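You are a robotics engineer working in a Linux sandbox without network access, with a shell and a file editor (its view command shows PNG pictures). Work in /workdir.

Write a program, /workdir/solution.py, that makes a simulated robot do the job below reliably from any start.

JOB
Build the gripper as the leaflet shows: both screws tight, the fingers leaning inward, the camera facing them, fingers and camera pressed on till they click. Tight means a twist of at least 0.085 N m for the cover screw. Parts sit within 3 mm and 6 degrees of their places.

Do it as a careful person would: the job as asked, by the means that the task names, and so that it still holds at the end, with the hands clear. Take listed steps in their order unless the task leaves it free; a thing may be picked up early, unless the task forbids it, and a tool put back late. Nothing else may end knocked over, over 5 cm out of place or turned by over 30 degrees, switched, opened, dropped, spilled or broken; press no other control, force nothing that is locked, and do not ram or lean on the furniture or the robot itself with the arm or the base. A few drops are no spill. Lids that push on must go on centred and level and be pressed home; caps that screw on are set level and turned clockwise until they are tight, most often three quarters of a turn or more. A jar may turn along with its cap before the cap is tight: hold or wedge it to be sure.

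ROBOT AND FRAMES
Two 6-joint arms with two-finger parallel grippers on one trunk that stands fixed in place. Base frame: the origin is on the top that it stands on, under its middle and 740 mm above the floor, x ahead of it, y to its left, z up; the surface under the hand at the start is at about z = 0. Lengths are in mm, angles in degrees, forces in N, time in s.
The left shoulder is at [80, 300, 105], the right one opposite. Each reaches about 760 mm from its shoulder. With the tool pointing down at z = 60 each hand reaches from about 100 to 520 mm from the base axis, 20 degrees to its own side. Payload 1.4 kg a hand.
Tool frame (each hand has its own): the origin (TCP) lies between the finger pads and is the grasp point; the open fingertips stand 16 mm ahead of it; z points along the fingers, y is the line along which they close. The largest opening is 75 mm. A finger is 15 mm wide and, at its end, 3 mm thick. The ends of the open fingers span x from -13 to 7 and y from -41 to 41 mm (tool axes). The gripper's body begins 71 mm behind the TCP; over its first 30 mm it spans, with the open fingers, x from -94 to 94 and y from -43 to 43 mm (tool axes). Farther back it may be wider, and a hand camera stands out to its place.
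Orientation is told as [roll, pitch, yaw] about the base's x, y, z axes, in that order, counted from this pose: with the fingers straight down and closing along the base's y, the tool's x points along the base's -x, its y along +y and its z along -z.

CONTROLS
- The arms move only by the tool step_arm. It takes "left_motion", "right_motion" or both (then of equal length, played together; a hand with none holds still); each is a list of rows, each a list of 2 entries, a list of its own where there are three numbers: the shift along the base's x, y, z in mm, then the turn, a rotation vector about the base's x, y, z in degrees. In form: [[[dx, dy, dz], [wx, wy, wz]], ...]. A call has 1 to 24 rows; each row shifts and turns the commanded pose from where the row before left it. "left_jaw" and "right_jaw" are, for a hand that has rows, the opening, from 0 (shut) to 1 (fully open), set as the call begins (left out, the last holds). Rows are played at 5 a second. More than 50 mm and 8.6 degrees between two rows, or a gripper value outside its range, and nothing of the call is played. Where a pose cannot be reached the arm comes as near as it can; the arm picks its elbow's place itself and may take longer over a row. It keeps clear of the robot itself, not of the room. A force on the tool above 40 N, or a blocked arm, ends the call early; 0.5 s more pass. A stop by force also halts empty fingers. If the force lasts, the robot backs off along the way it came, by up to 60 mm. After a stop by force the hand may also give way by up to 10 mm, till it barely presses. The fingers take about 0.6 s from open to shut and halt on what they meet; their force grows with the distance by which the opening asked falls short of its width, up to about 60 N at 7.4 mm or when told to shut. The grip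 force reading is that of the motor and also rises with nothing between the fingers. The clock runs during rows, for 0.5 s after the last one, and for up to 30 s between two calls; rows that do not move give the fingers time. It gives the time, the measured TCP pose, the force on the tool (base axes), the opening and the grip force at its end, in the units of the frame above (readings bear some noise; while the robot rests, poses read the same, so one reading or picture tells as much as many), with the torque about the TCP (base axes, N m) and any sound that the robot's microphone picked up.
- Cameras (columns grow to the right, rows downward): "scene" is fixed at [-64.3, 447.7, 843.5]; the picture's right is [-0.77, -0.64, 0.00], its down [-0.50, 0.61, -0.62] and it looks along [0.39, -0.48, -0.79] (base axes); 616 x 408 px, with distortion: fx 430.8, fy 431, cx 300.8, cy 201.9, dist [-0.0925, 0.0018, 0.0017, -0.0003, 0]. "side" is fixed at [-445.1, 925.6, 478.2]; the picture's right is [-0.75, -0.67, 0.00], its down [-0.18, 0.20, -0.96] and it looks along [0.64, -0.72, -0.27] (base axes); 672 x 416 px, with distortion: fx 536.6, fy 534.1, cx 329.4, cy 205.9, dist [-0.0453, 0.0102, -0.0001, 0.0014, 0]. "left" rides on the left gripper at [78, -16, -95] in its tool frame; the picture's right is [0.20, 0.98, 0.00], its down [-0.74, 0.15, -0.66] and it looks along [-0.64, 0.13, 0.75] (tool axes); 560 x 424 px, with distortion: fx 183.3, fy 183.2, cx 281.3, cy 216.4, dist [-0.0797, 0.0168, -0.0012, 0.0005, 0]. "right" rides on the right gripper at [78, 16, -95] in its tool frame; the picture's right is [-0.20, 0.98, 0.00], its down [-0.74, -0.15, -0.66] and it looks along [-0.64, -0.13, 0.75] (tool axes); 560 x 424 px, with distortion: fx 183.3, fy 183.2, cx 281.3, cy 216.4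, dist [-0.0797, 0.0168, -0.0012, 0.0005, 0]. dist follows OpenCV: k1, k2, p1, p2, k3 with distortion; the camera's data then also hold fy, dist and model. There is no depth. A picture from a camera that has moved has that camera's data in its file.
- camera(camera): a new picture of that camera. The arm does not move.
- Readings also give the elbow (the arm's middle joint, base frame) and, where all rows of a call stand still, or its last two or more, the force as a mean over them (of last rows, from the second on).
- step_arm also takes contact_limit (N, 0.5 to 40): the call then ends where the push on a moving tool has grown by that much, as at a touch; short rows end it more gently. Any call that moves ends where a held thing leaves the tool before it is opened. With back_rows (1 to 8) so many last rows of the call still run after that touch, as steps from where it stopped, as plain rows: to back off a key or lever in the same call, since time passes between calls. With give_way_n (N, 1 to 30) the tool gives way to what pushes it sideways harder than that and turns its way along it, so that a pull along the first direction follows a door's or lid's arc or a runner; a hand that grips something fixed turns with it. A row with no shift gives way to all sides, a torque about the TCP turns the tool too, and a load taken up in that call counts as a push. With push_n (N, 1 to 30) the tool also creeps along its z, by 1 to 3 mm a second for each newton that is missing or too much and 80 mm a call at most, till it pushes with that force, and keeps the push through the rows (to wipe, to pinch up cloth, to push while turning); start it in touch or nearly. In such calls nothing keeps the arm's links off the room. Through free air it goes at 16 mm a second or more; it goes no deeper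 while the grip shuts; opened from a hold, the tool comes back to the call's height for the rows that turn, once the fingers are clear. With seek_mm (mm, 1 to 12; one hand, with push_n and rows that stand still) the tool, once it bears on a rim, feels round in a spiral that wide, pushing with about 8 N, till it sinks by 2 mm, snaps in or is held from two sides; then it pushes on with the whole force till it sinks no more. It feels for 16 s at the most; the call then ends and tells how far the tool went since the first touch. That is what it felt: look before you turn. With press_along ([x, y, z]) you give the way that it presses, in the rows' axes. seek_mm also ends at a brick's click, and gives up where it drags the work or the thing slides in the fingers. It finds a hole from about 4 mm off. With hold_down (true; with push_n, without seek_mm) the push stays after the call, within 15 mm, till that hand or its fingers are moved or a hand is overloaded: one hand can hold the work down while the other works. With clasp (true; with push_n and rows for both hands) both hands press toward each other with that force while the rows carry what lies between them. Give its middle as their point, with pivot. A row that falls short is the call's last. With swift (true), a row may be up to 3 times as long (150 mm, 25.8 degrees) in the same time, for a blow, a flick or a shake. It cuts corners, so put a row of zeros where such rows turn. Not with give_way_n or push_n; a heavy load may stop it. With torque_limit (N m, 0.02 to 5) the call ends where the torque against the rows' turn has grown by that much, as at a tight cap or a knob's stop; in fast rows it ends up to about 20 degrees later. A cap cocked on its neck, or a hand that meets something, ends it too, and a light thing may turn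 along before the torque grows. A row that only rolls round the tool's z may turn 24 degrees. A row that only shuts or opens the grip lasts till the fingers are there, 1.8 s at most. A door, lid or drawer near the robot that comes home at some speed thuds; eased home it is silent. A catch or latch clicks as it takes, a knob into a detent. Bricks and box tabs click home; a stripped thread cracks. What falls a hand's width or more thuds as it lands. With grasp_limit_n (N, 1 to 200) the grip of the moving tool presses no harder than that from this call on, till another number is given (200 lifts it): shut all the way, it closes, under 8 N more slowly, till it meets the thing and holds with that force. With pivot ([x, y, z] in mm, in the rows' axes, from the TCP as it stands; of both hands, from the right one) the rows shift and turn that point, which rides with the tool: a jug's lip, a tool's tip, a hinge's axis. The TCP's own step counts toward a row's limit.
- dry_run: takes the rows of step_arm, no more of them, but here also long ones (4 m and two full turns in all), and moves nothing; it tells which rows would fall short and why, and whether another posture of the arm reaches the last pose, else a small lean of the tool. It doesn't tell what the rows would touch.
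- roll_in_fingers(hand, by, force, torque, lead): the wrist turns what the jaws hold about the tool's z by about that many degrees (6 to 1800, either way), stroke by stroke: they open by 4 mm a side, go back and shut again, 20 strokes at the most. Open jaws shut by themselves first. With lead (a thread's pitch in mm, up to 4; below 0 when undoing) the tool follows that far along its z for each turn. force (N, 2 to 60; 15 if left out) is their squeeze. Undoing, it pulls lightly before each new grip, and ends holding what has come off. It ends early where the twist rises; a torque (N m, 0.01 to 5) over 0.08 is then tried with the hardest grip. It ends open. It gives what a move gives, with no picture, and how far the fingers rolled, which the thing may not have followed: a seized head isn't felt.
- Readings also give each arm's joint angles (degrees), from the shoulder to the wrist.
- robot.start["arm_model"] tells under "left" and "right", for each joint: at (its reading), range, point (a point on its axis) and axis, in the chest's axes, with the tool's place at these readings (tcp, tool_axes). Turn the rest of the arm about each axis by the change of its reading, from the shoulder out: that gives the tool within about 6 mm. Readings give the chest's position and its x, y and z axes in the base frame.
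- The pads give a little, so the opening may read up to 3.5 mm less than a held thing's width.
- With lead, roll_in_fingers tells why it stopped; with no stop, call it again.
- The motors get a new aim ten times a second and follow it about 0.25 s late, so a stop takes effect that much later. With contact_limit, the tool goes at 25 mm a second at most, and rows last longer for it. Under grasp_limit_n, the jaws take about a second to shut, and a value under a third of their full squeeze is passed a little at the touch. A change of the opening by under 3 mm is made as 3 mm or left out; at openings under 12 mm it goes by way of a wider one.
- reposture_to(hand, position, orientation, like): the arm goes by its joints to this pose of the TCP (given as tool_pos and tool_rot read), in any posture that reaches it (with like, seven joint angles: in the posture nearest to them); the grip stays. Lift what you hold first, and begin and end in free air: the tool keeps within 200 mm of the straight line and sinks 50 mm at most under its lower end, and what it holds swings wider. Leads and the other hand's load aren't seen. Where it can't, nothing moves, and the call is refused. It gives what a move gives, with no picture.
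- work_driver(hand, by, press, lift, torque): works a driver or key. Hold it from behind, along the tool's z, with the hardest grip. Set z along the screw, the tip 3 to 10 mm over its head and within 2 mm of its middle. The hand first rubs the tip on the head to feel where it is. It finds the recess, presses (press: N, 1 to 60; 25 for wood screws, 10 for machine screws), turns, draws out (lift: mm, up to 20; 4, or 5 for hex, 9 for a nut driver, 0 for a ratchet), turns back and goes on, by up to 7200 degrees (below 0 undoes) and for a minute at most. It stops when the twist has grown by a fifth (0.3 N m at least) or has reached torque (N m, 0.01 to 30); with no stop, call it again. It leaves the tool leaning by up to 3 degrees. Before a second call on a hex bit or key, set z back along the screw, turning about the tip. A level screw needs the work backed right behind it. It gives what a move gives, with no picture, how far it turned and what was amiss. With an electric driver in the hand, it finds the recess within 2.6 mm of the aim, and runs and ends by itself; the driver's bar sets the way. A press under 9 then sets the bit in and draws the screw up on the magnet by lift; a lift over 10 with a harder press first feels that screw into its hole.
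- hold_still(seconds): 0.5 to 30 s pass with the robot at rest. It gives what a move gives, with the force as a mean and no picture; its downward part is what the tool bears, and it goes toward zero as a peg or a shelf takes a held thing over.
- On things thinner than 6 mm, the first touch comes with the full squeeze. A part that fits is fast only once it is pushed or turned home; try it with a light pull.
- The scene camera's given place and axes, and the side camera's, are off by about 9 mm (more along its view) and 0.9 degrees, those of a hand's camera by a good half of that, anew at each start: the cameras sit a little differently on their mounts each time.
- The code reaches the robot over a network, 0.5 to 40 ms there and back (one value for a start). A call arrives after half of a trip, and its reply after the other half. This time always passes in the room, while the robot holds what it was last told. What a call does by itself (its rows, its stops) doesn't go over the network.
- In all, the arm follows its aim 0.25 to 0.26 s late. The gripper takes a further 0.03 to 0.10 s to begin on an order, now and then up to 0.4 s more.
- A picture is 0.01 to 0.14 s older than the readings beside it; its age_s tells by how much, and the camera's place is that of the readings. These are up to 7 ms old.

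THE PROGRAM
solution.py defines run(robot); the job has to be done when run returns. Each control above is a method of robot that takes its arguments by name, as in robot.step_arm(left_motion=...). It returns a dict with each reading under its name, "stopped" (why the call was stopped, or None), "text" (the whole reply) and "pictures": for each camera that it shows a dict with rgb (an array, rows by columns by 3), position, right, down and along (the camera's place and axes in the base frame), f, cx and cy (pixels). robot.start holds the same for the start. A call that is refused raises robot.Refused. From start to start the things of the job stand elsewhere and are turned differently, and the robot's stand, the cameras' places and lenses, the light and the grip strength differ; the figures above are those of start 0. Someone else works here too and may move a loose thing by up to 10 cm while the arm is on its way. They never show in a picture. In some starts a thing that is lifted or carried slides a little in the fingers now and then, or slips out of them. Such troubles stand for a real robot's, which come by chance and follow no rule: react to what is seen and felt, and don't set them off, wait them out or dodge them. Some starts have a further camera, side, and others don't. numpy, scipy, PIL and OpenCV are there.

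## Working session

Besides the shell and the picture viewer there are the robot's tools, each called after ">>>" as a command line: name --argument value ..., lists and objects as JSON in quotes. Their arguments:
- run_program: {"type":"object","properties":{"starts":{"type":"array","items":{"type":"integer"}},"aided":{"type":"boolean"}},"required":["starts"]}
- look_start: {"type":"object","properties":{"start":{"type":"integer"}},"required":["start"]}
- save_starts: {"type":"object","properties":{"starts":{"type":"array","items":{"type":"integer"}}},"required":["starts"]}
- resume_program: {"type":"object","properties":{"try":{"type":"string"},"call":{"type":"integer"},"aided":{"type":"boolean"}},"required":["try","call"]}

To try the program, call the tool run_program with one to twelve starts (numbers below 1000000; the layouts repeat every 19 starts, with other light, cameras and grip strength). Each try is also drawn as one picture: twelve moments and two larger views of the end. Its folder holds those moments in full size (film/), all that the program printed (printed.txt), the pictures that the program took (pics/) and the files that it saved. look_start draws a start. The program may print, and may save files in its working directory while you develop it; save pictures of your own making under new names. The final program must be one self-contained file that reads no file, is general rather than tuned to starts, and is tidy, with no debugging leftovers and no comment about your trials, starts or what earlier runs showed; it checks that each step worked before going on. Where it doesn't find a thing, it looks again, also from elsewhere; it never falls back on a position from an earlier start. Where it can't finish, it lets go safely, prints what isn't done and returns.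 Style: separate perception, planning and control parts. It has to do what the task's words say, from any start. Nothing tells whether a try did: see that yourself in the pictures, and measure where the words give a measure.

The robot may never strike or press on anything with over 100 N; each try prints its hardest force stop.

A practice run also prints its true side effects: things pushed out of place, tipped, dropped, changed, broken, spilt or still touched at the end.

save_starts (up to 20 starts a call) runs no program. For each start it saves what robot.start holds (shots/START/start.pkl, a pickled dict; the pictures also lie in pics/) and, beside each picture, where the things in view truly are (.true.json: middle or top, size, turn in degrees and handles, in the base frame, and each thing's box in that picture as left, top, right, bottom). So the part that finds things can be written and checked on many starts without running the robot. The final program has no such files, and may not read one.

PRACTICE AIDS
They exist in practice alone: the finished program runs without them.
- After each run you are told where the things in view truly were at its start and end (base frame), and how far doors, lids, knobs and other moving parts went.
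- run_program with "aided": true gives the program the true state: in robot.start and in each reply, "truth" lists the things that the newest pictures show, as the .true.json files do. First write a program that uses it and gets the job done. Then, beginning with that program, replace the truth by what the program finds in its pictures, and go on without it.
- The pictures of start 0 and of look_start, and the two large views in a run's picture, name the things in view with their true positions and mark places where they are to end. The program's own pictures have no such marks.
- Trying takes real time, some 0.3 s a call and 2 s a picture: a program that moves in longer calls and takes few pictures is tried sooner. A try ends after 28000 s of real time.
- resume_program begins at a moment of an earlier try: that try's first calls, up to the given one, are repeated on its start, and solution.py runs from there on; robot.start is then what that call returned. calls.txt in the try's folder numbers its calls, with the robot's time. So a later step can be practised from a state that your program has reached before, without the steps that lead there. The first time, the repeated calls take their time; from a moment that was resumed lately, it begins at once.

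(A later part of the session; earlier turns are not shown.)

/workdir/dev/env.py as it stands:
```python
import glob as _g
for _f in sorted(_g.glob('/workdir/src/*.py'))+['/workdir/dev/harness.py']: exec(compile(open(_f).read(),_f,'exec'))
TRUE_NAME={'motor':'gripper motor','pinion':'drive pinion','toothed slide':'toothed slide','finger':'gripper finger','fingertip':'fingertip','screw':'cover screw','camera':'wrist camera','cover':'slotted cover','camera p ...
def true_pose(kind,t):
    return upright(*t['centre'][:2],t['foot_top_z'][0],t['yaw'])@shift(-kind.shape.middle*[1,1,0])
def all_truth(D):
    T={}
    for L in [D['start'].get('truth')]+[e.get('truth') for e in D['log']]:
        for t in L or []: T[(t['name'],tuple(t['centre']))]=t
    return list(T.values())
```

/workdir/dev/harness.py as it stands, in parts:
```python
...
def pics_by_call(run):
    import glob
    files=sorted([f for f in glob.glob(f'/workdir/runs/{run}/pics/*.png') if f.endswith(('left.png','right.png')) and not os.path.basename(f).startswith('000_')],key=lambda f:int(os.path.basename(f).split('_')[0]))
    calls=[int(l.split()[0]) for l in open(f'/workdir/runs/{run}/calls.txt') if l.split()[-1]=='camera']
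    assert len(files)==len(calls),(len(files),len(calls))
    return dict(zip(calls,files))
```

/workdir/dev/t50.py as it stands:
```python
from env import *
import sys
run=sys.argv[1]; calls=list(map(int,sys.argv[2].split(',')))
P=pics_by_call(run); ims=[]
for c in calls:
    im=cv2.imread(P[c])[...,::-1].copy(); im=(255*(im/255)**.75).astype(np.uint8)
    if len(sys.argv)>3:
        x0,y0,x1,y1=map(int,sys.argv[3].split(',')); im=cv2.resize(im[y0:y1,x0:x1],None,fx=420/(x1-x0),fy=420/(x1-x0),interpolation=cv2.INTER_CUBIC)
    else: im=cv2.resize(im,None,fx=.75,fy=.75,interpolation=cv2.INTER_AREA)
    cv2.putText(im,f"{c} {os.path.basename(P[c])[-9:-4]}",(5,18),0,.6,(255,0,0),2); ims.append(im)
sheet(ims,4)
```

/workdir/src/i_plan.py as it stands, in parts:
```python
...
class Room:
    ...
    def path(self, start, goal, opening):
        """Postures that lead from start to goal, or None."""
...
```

>>> run_program --starts '[226,227,228,229,230,231,232]'

```text
start 226: the program ran to its end; ended at 1837 s after 1045 calls; force stops 0; side effects: none; picture: runs/057_start226/film.png
truly, at the start (base frame, mm): gripper motor middle [282.0, 116.0, 19.0], turned -153.0 degrees; drive pinion middle [510.0, 212.0, 5.0], turned 65.0 degrees; toothed slide middle [228.0, 293.0, 14.0], turned -32.0 degrees; toothed slide middle [306.0, 494.0, 14.0], turned -145.0 degrees; slotted cover middle [453.0, 333.0, 8.0], turned 63.0 degrees; fingertip middle [464.0, 182.0, 12.0], turned 83.0 degrees; fingertip middle [551.0, -177.0, 12.0], turned -112.0 degrees; camera post middle [460.0, -120.0, 47.0], turned -102.0 degrees; cover screw middle [349.0, -76.0, 9.0], turned -120.0 degrees; gripper finger middle [221.0, 69.0, 30.0], turned -80.0 degrees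; gripper finger middle [379.0, -144.0, 30.0], turned -4.0 degrees; wrist camera middle [321.0, 22.0, 17.0], turned 127.0 degrees; t-handle hex key middle [451.0, -166.0, 57.0], turned -102.0 degrees; tool holder middle [463.0, -105.0, 13.0], turned -102.0 degrees; filament spool middle [665.0, -350.0, 31.0], turned -71.0 degrees; parts bin middle [655.0, 470.0, 63.0], turned -90.0 degrees
truly, at the end (base frame, mm): gripper motor middle [380.0, 120.0, 43.0], turned -89.0 degrees; drive pinion middle [380.0, 120.0, 57.0], turned 6.0 degrees; toothed slide middle [372.0, 106.0, 66.0], turned -90.0 degrees; toothed slide middle [388.0, 135.0, 66.0], turned 90.0 degrees; slotted cover middle [380.0, 120.0, 71.0], turned -90.0 degrees; fingertip middle [379.0, 122.0, 90.0], turned 93.0 degrees; fingertip middle [380.0, 139.0, 125.0], turned -90.0 degrees; camera post middle [433.0, 120.0, 75.0], turned -90.0 degrees; cover screw middle [348.0, 120.0, 64.0], turned -87.0 degrees; cover screw middle [412.0, 120.0, 64.0], turned 94.0 degrees; gripper finger middle [380.0, 89.0, 98.0], turned -90.0 degrees; gripper finger middle [380.0, 151.0, 98.0], turned 89.0 degrees; wrist camera middle [429.0, 120.0, 124.0], turned -90.0 degrees; t-handle hex key middle [451.0, -166.0, 57.0], turned -102.0 degrees; tool holder middle [463.0, -105.0, 13.0], turned -102.0 degrees; filament spool middle [665.0, -350.0, 31.0], turned -71.0 degrees
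Done: fit the motor.
Done: fit the pinion.
Done: fit the first slide.
Done: fit the second slide.
Done: fit the cover.
Done: fit the first screw.
Done: tighten the first screw.
Done: fit the second screw.
Done: tighten the second screw.
Done: fit the first finger.
Trying to fit the second finger: the right arm fell short: stopped in row 10 (right hand): the arm was blocked (hand on something outside); the commanded pose is now the measured one.
Done: fit the second finger.
Done: fit the first fingertip.
Trying to fit the second fingertip: it does not sit right.
Done: fit the second fingertip.
Done: fit the camera post.
Done: fit the camera.
Done: centre the slides.
The gripper is built.

start 227: the program ran to its end; ended at 1620 s after 904 calls; force stops 0; side effects: none; picture: runs/057_start227/film.png
truly, at the start (base frame, mm): gripper motor middle [321.0, 88.0, 19.0], turned -54.0 degrees; drive pinion middle [147.0, -58.0, 5.0], turned -60.0 degrees; toothed slide middle [250.0, 23.0, 14.0], turned 98.0 degrees; toothed slide middle [194.0, 254.0, 14.0], turned -61.0 degrees; slotted cover middle [334.0, 205.0, 8.0], turned 141.0 degrees; fingertip middle [467.0, -368.0, 12.0], turned 72.0 degrees; fingertip middle [142.0, -231.0, 12.0], turned -132.0 degrees; camera post middle [371.0, -400.0, 47.0], turned -86.0 degrees; cover screw middle [453.0, -195.0, 9.0], turned 7.0 degrees; gripper finger middle [144.0, -168.0, 30.0], turned 78.0 degrees; gripper finger middle [437.0, -113.0, 30.0], turned -130.0 degrees; wrist camera middle [289.0, -217.0, 17.0], turned 0.0 degrees; tool holder middle [370.0, -386.0, 13.0], turned -86.0 degrees; t-handle hex key middle [375.0, -447.0, 57.0], turned -86.0 degrees; parts bin middle [605.0,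 270.0, 63.0], turned -90.0 degrees; parts bin middle [605.0, 430.0, 63.0], turned -88.0 degrees
truly, at the end (base frame, mm): gripper motor middle [330.0, -80.0, 43.0], turned -89.0 degrees; drive pinion middle [330.0, -80.0, 57.0], turned -178.0 degrees; toothed slide middle [338.0, -67.0, 66.0], turned 90.0 degrees; toothed slide middle [322.0, -94.0, 66.0], turned -90.0 degrees; slotted cover middle [330.0, -80.0, 71.0], turned 90.0 degrees; fingertip middle [330.0, -98.0, 125.0], turned 89.0 degrees; fingertip middle [330.0, -64.0, 125.0], turned -90.0 degrees; camera post middle [383.0, -80.0, 75.0], turned -90.0 degrees; cover screw middle [362.0, -80.0, 64.0], turned -133.0 degrees; cover screw middle [298.0, -80.0, 64.0], turned -50.0 degrees; gripper finger middle [330.0, -51.0, 98.0], turned 90.0 degrees; gripper finger middle [330.0, -110.0, 98.0], turned -91.0 degrees; wrist camera middle [379.0, -80.0, 124.0], turned -91.0 degrees; t-handle hex key middle [375.0, -447.0, 57.0], turned -86.0 degrees; tool holder middle [370.0, -386.0, 13.0], turned -86.0 degrees; parts bin middle [605.0, 430.0, 63.0], turned -88.0 degrees
Done: fit the motor.
Done: fit the pinion.
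Done: fit the first slide.
Done: fit the second slide.
Done: fit the cover.
Done: fit the first screw.
Done: tighten the first screw.
Done: fit the second screw.
Done: tighten the second screw.
Done: fit the first finger.
Done: fit the second finger.
Done: fit the first fingertip.
Done: fit the second fingertip.
Done: fit the camera post.
Done: fit the camera.
Done: centre the slides.
The gripper is built.

start 228: the program ran to its end; ended at 1374 s after 778 calls; force stops 0; side effects: none; picture: runs/057_start228/film.png
truly, at the start (base frame, mm): gripper motor middle [380.0, 358.0, 19.0], turned -7.0 degrees; drive pinion middle [140.0, 89.0, 5.0], turned -9.0 degrees; toothed slide middle [242.0, 30.0, 14.0], turned -165.0 degrees; toothed slide middle [410.0, 124.0, 14.0], turned -12.0 degrees; slotted cover middle [281.0, 237.0, 8.0], turned 162.0 degrees; fingertip middle [450.0, 7.0, 12.0], turned -83.0 degrees; fingertip middle [496.0, -232.0, 12.0], turned 116.0 degrees; camera post middle [389.0, -215.0, 47.0], turned -98.0 degrees; cover screw middle [327.0, -348.0, 9.0], turned 89.0 degrees; gripper finger middle [407.0, 221.0, 30.0], turned 158.0 degrees; gripper finger middle [252.0, -217.0, 30.0], turned 128.0 degrees; wrist camera middle [122.0, -187.0, 17.0], turned -36.0 degrees; t-handle hex key middle [381.0, -260.0, 57.0], turned -99.0 degrees; tool holder middle [391.0, -200.0, 13.0], turned -98.0 degrees; parts bin middle [605.0, 370.0, 63.0], turned -90.0 degrees; filament spool middle [615.0, -450.0, 31.0], turned -71.0 degrees
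truly, at the end (base frame, mm): gripper motor middle [330.0, 20.0, 43.0], turned -89.0 degrees; drive pinion middle [330.0, 20.0, 57.0], turned 91.0 degrees; toothed slide middle [323.0, 7.0, 66.0], turned -91.0 degrees; toothed slide middle [338.0, 32.0, 66.0], turned 90.0 degrees; slotted cover middle [330.0, 20.0, 71.0], turned -90.0 degrees; fingertip middle [330.0, 3.0, 125.0], turned -91.0 degrees; fingertip middle [330.0, 36.0, 125.0], turned -90.0 degrees; camera post middle [383.0, 20.0, 75.0], turned -90.0 degrees; cover screw middle [298.0, 20.0, 64.0], turned 74.0 degrees; cover screw middle [362.0, 20.0, 64.0], turned 54.0 degrees; gripper finger middle [330.0, 48.0, 98.0], turned 90.0 degrees; gripper finger middle [330.0, -9.0, 98.0], turned -91.0 degrees; wrist camera middle [379.0, 20.0, 124.0], turned -90.0 degrees; t-handle hex key middle [381.0, -260.0, 57.0], turned -99.0 degrees; tool holder middle [391.0, -200.0, 13.0], turned -98.0 degrees; parts bin middle [605.0, 370.0, 63.0], turned -90.0 degrees
Done: fit the motor.
Done: fit the pinion.
Trying to fit the first slide: it is not where it was.
Done: fit the first slide.
Done: fit the second slide.
Done: fit the cover.
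Done: fit the first screw.
Done: tighten the first screw.
Done: fit the second screw.
Done: tighten the second screw.
Done: fit the first finger.
Done: fit the second finger.
Done: fit the first fingertip.
Done: fit the second fingertip.
Done: fit the camera post.
Done: fit the camera.
Done: centre the slides.
The gripper is built.

start 229: the program ran to its end; ended at 1803 s after 1055 calls; force stops 0; side effects: none; picture: runs/057_start229/film.png
truly, at the start (base frame, mm): gripper motor middle [226.0, 126.0, 19.0], turned -125.0 degrees; drive pinion middle [474.0, -42.0, 5.0], turned -14.0 degrees; toothed slide middle [355.0, 155.0, 14.0], turned 109.0 degrees; toothed slide middle [470.0, 203.0, 14.0], turned -128.0 degrees; slotted cover middle [274.0, 295.0, 8.0], turned -170.0 degrees; fingertip middle [223.0, 34.0, 12.0], turned -145.0 degrees; fingertip middle [430.0, -146.0, 12.0], turned -129.0 degrees; camera post middle [502.0, -229.0, 47.0], turned -91.0 degrees; cover screw middle [508.0, -104.0, 9.0], turned -31.0 degrees; cover screw middle [488.0, 25.0, 9.0], turned -18.0 degrees; gripper finger middle [394.0, -331.0, 30.0], turned 33.0 degrees; gripper finger middle [356.0, -112.0, 30.0], turned 120.0 degrees; wrist camera middle [294.0, -245.0, 17.0], turned 161.0 degrees; t-handle hex key middle [501.0, -276.0, 57.0], turned -91.0 degrees; tool holder middle [502.0, -214.0, 13.0], turned -91.0 degrees; parts bin middle [655.0, 370.0, 63.0], turned -90.0 degrees
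truly, at the end (base frame, mm): gripper motor middle [380.0, 20.0, 43.0], turned 91.0 degrees; drive pinion middle [380.0, 21.0, 57.0], turned -90.0 degrees; toothed slide middle [388.0, 34.0, 66.0], turned 90.0 degrees; toothed slide middle [372.0, 8.0, 66.0], turned -90.0 degrees; slotted cover middle [380.0, 20.0, 71.0], turned 90.0 degrees; fingertip middle [380.0, 4.0, 125.0], turned 90.0 degrees; fingertip middle [380.0, 38.0, 125.0], turned 90.0 degrees; camera post middle [433.0, 20.0, 75.0], turned -90.0 degrees; cover screw middle [348.0, 20.0, 64.0], turned -174.0 degrees; cover screw middle [412.0, 20.0, 64.0], turned -151.0 degrees; gripper finger middle [380.0, 50.0, 98.0], turned 90.0 degrees; gripper finger middle [380.0, -8.0, 98.0], turned -90.0 degrees; wrist camera middle [429.0, 20.0, 124.0], turned -89.0 degrees; t-handle hex key middle [501.0, -276.0, 57.0], turned -91.0 degrees; tool holder middle [502.0, -214.0, 13.0], turned -91.0 degrees; parts bin middle [655.0, 370.0, 63.0], turned -90.0 degrees
Done: fit the motor.
Done: fit the pinion.
Done: fit the first slide.
Done: fit the second slide.
Done: fit the cover.
Done: fit the first screw.
Done: tighten the first screw.
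Done: fit the second screw.
Done: tighten the second screw.
Done: fit the first finger.
Done: fit the second finger.
Done: fit the first fingertip.
Trying to fit the second fingertip: it does not go in.
Trying to fit the second fingertip: it is not where it was.
Done: fit the second fingertip.
Done: fit the camera post.
Done: fit the camera.
Done: centre the slides.
The gripper is built.

start 230: the program ran to its end; ended at 1388 s after 778 calls; force stops 0; side effects: none; picture: runs/057_start230/film.png
truly, at the start (base frame, mm): gripper motor middle [220.0, 38.0, 19.0], turned 108.0 degrees; drive pinion middle [168.0, 183.0, 5.0], turned 70.0 degrees; toothed slide middle [212.0, -194.0, 14.0], turned -164.0 degrees; toothed slide middle [376.0, 89.0, 14.0], turned 102.0 degrees; slotted cover middle [343.0, 227.0, 8.0], turned -91.0 degrees; fingertip middle [221.0, -131.0, 12.0], turned 75.0 degrees; fingertip middle [203.0, -40.0, 12.0], turned -174.0 degrees; camera post middle [451.0, -300.0, 47.0], turned -101.0 degrees; cover screw middle [266.0, 5.0, 9.0], turned 128.0 degrees; cover screw middle [393.0, -35.0, 17.0], turned -143.0 degrees; gripper finger middle [254.0, -375.0, 30.0], turned 6.0 degrees; gripper finger middle [358.0, -214.0, 30.0], turned 37.0 degrees; wrist camera middle [483.0, -80.0, 17.0], turned -74.0 degrees; t-handle hex key middle [442.0, -346.0, 57.0], turned -101.0 degrees; tool holder middle [454.0, -285.0, 13.0], turned -101.0 degrees; parts bin middle [605.0, 270.0, 63.0], turned -90.0 degrees
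truly, at the end (base frame, mm): gripper motor middle [330.0, -80.0, 43.0], turned 90.0 degrees; drive pinion middle [330.0, -81.0, 57.0], turned 2.0 degrees; toothed slide middle [322.0, -94.0, 66.0], turned -89.0 degrees; toothed slide middle [338.0, -67.0, 66.0], turned 90.0 degrees; slotted cover middle [330.0, -80.0, 71.0], turned 90.0 degrees; fingertip middle [330.0, -64.0, 125.0], turned 90.0 degrees; fingertip middle [330.0, -98.0, 125.0], turned 90.0 degrees; camera post middle [383.0, -80.0, 75.0], turned -90.0 degrees; cover screw middle [362.0, -80.0, 64.0], turned -4.0 degrees; cover screw middle [298.0, -80.0, 64.0], turned 85.0 degrees; gripper finger middle [330.0, -110.0, 98.0], turned -90.0 degrees; gripper finger middle [330.0, -51.0, 98.0], turned 90.0 degrees; wrist camera middle [379.0, -80.0, 124.0], turned -90.0 degrees; t-handle hex key middle [442.0, -346.0, 57.0], turned -101.0 degrees; tool holder middle [454.0, -285.0, 13.0], turned -101.0 degrees; parts bin middle [605.0, 430.0, 63.0], turned -88.0 degrees
Done: fit the motor.
Done: fit the pinion.
Done: fit the first slide.
Done: fit the second slide.
Done: fit the cover.
Done: fit the first screw.
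Done: tighten the first screw.
Done: fit the second screw.
Done: tighten the second screw.
Done: fit the first finger.
Trying to fit the second finger: the right arm fell short: stopped in row 10 (right hand): the held thing left the tool; the commanded pose is now the measured one.
The finger has slipped out of the fingers.
Done: fit the second finger.
Done: fit the first fingertip.
Done: fit the second fingertip.
Done: fit the camera post.
Done: fit the camera.
Done: centre the slides.
The gripper is built.

start 231: the program ran to its end; ended at 1271 s after 747 calls; force stops 0; side effects: none; picture: runs/057_start231/film.png
truly, at the start (base frame, mm): gripper motor middle [249.0, 414.0, 19.0], turned -113.0 degrees; drive pinion middle [290.0, 217.0, 5.0], turned 26.0 degrees; toothed slide middle [233.0, 87.0, 14.0], turned 12.0 degrees; toothed slide middle [367.0, 253.0, 14.0], turned 103.0 degrees; slotted cover middle [465.0, 215.0, 8.0], turned -92.0 degrees; fingertip middle [308.0, 48.0, 12.0], turned 179.0 degrees; fingertip middle [379.0, -150.0, 12.0], turned -171.0 degrees; camera post middle [481.0, -234.0, 47.0], turned -93.0 degrees; cover screw middle [508.0, 259.0, 9.0], turned 104.0 degrees; cover screw middle [350.0, -296.0, 9.0], turned 83.0 degrees; gripper finger middle [212.0, 166.0, 30.0], turned 117.0 degrees; gripper finger middle [335.0, -81.0, 30.0], turned 128.0 degrees; wrist camera middle [508.0, -14.0, 17.0], turned 66.0 degrees; t-handle hex key middle [478.0, -281.0, 57.0], turned -93.0 degrees; tool holder middle [481.0, -219.0, 13.0], turned -93.0 degrees; parts bin middle [655.0, 420.0, 63.0], turned -90.0 degrees
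truly, at the end (base frame, mm): gripper motor middle [380.0, 70.0, 43.0], turned -90.0 degrees; drive pinion middle [379.0, 70.0, 57.0], turned -91.0 degrees; toothed slide middle [372.0, 57.0, 66.0], turned -90.0 degrees; toothed slide middle [387.0, 82.0, 66.0], turned 89.0 degrees; slotted cover middle [380.0, 70.0, 71.0], turned 90.0 degrees; fingertip middle [380.0, 86.0, 125.0], turned 89.0 degrees; fingertip middle [380.0, 53.0, 125.0], turned 90.0 degrees; camera post middle [433.0, 70.0, 75.0], turned -90.0 degrees; cover screw middle [412.0, 70.0, 64.0], turned -24.0 degrees; cover screw middle [348.0, 70.0, 64.0], turned -55.0 degrees; gripper finger middle [380.0, 99.0, 98.0], turned 89.0 degrees; gripper finger middle [380.0, 41.0, 98.0], turned -90.0 degrees; wrist camera middle [429.0, 70.0, 124.0], turned -90.0 degrees; t-handle hex key middle [478.0, -281.0, 57.0], turned -93.0 degrees; tool holder middle [481.0, -219.0, 13.0], turned -93.0 degrees; parts bin middle [655.0, 420.0, 63.0], turned -90.0 degrees
Done: fit the motor.
Done: fit the pinion.
Done: fit the first slide.
Done: fit the second slide.
Done: fit the cover.
Done: fit the first screw.
Done: tighten the first screw.
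Done: fit the second screw.
Done: tighten the second screw.
Done: fit the first finger.
Done: fit the second finger.
Done: fit the first fingertip.
Done: fit the second fingertip.
Done: fit the camera post.
Done: fit the camera.
Done: centre the slides.
The gripper is built.

start 232: the program ran to its end; ended at 1799 s after 1114 calls; force stops 0; side effects: none; picture: runs/057_start232/film.png
truly, at the start (base frame, mm): gripper motor middle [497.0, -56.0, 19.0], turned 82.0 degrees; drive pinion middle [265.0, 85.0, 5.0], turned 139.0 degrees; toothed slide middle [426.0, 137.0, 14.0], turned -96.0 degrees; toothed slide middle [147.0, 226.0, 14.0], turned -68.0 degrees; slotted cover middle [405.0, 260.0, 8.0], turned -21.0 degrees; fingertip middle [240.0, 218.0, 12.0], turned -121.0 degrees; fingertip middle [243.0, -221.0, 12.0], turned 67.0 degrees; camera post middle [398.0, -206.0, 47.0], turned -101.0 degrees; cover screw middle [375.0, -74.0, 9.0], turned 177.0 degrees; gripper finger middle [298.0, 155.0, 30.0], turned 72.0 degrees; gripper finger middle [505.0, -119.0, 30.0], turned 49.0 degrees; wrist camera middle [187.0, -264.0, 17.0], turned 33.0 degrees; t-handle hex key middle [390.0, -254.0, 57.0], turned -101.0 degrees; tool holder middle [400.0, -191.0, 13.0], turned -101.0 degrees; parts bin middle [655.0, 370.0, 63.0], turned -90.0 degrees; filament spool middle [665.0, -450.0, 31.0], turned -71.0 degrees
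truly, at the end (base frame, mm): gripper motor middle [380.0, 20.0, 43.0], turned 90.0 degrees; drive pinion middle [380.0, 19.0, 57.0], turned 89.0 degrees; toothed slide middle [372.0, 6.0, 66.0], turned -90.0 degrees; toothed slide middle [388.0, 32.0, 66.0], turned 90.0 degrees; slotted cover middle [380.0, 20.0, 71.0], turned -90.0 degrees; fingertip middle [380.0, 36.0, 125.0], turned -90.0 degrees; fingertip middle [379.0, 2.0, 125.0], turned 90.0 degrees; camera post middle [433.0, 20.0, 75.0], turned -90.0 degrees; cover screw middle [348.0, 20.0, 64.0], turned 8.0 degrees; cover screw middle [412.0, 20.0, 64.0], turned 134.0 degrees; gripper finger middle [380.0, 48.0, 98.0], turned 90.0 degrees; gripper finger middle [380.0, -10.0, 98.0], turned -90.0 degrees; wrist camera middle [429.0, 20.0, 124.0], turned -91.0 degrees; t-handle hex key middle [390.0, -254.0, 57.0], turned -101.0 degrees; tool holder middle [400.0, -191.0, 13.0], turned -101.0 degrees; parts bin middle [655.0, 370.0, 63.0], turned -90.0 degrees
Done: fit the motor.
Done: fit the pinion.
Done: fit the first slide.
Done: fit the second slide.
Done: fit the cover.
Done: fit the first screw.
Done: tighten the first screw.
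Done: fit the second screw.
Done: tighten the second screw.
Trying to fit the first finger: it does not go in.
Done: fit the first finger.
Done: fit the second finger.
Done: fit the first fingertip.
Done: fit the second fingertip.
Done: fit the camera post.
Done: fit the camera.
Done: centre the slides.
The gripper is built.
```

```bash
tail -50 /tmp/mem.log | awk 'NR%6==0'; cd /workdir/dev; python - <<'E'
from env import *
P=pics_by_call('057_start226'); ks=sorted(P); print([(k,os.path.basename(P[k])[-9:-4][1]) for k in ks if 560<k])
E
```

```text
[(564, 'i'), (570, 'i'), (572, 'i'), (574, 'i'), (577, 'i'), (581, 'l'), (583, 'l'), (585, 'l'), (589, 'l'), (593, 'l'), (595, 'l'), (599, 'l'), (609, 'l'), (611, 'l'), (613, 'l'), (616, 'l'), (620, 'l'), (622, 'l'), (626, 'l'), (638, 'l'), (642, 'i'), (644, 'i'), (654, 'i'), (658, 'i'), (661, 'i'), (668, 'i'), (676, 'i'), (680, 'i'), (689, 'i'), (694, 'i'), (698, 'i'), (704, 'i'), (709, 'i'), (714, 'i'), (722, 'i'), (731, 'i'), (735, 'i'), (740, 'i'), (752, 'i'), (754, 'i'), (757, 'l'), (760, 'i'), (763, 'l'), (766, 'l'), (768, 'l'), (770, 'l'), (773, 'l'), (776, 'l'), (778, 'l'), (780, 'l'), (783, 'l'), (786, 'l'), (788, 'l'), (790, 'l'), (795, 'l'), (799, 'l'), (801, 'l'), (803, 'l'), (815, 'l'), (817, 'l'), (819, 'l'), (826, 'l'), (830, 'l'), (832, 'l'), (838, 'l'), (846, 'l'), (849, 'l'), (851, 'l'), (858, 'l'), (862, 'l'), (864, 'l'), (870, 'l'), (873, 'l'), (877, 'i'), (879, 'i'), (883, 'l'), (886, 'l'), (892, 'l'), (896, 'l'), (899, 'l'), (901, 'l'), (912, 'l'), (914, 'l'), (916, 'l'), (920, 'i'), (924, 'l'), (926, 'l'), (929, 'l'), (934, 'l'), (936, 'l'), (941, 'i'), (945, 'l'), (947, 'l'), (954, 'l'), (959, 'l'), (961, 'l'), (966, 'i'), (970, 'l'), (972, 'l'), (975, 'l'), (980, 'l'), (982, 'l'), (987, 'i'), (991, 'l'),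 (993, 'l'), (997, 'l'), (1002, 'l'), (1004, 'l'), (1009, 'i'), (1013, 'l'), (1015, 'l'), (1020, 'l'), (1025, 'l'), (1027, 'l'), (1032, 'i'), (1036, 'l'), (1038, 'l'), (1041, 'l')]
```

View /workdir/runs/057_start226/film.png

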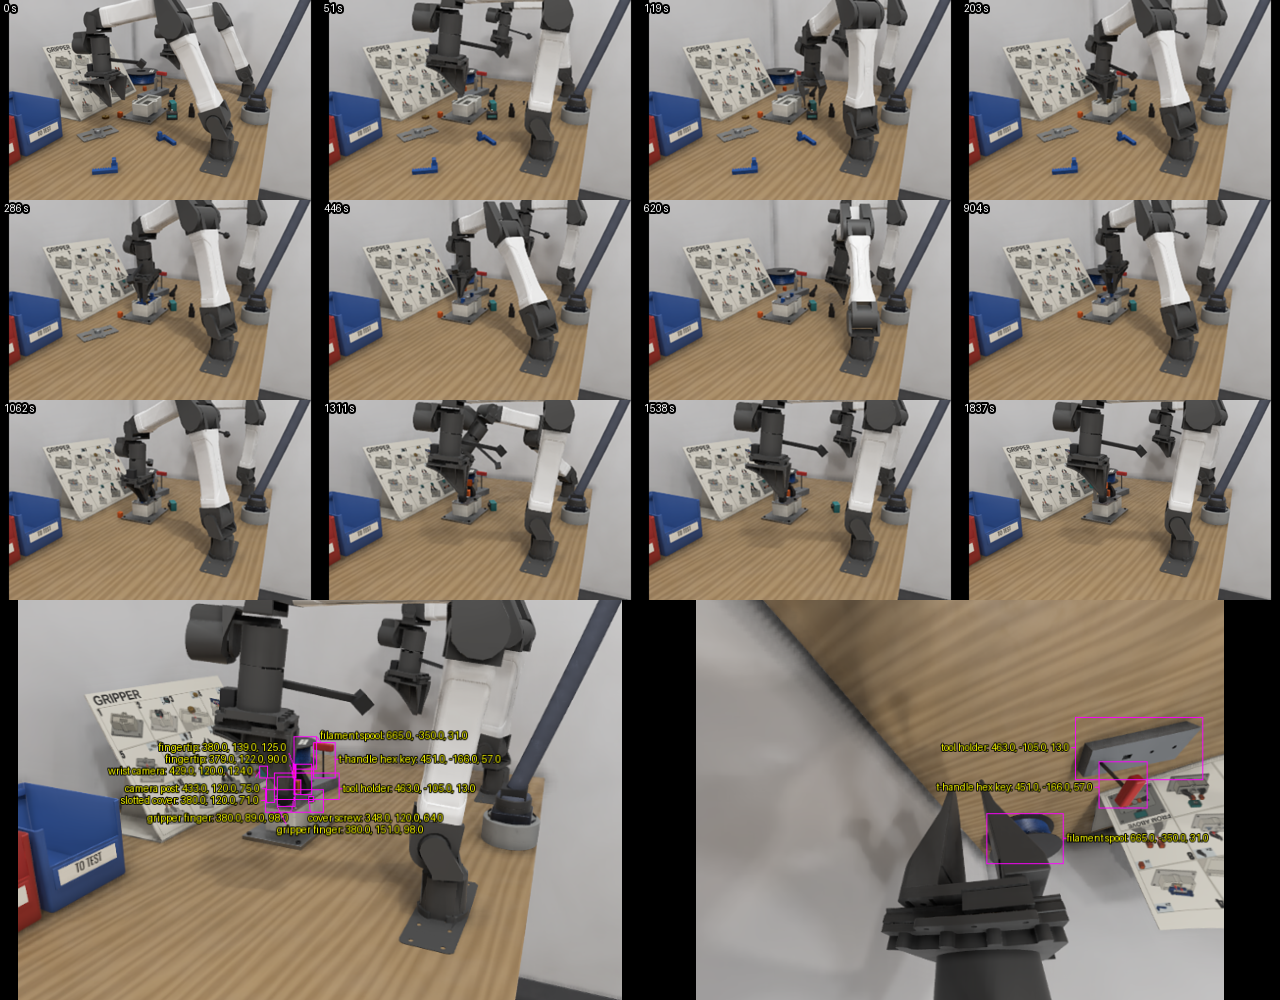

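```bash
cd /workdir/dev; cat /tmp/mem.log | head -3; python t50.py 057_start226 638,642,644,654,658,661,668,676,680,689,694,698,704,709,714,722,731,735,740,752; cp /tmp/a.png /tmp/b.png;  python t50.py 057_start226 754,757,760,763,766,768,770,773,776,778,780,783,786,788,790,795,799,801,803,815
```

```text
nohup: failed to run command 'setsid': No such file or directory
```

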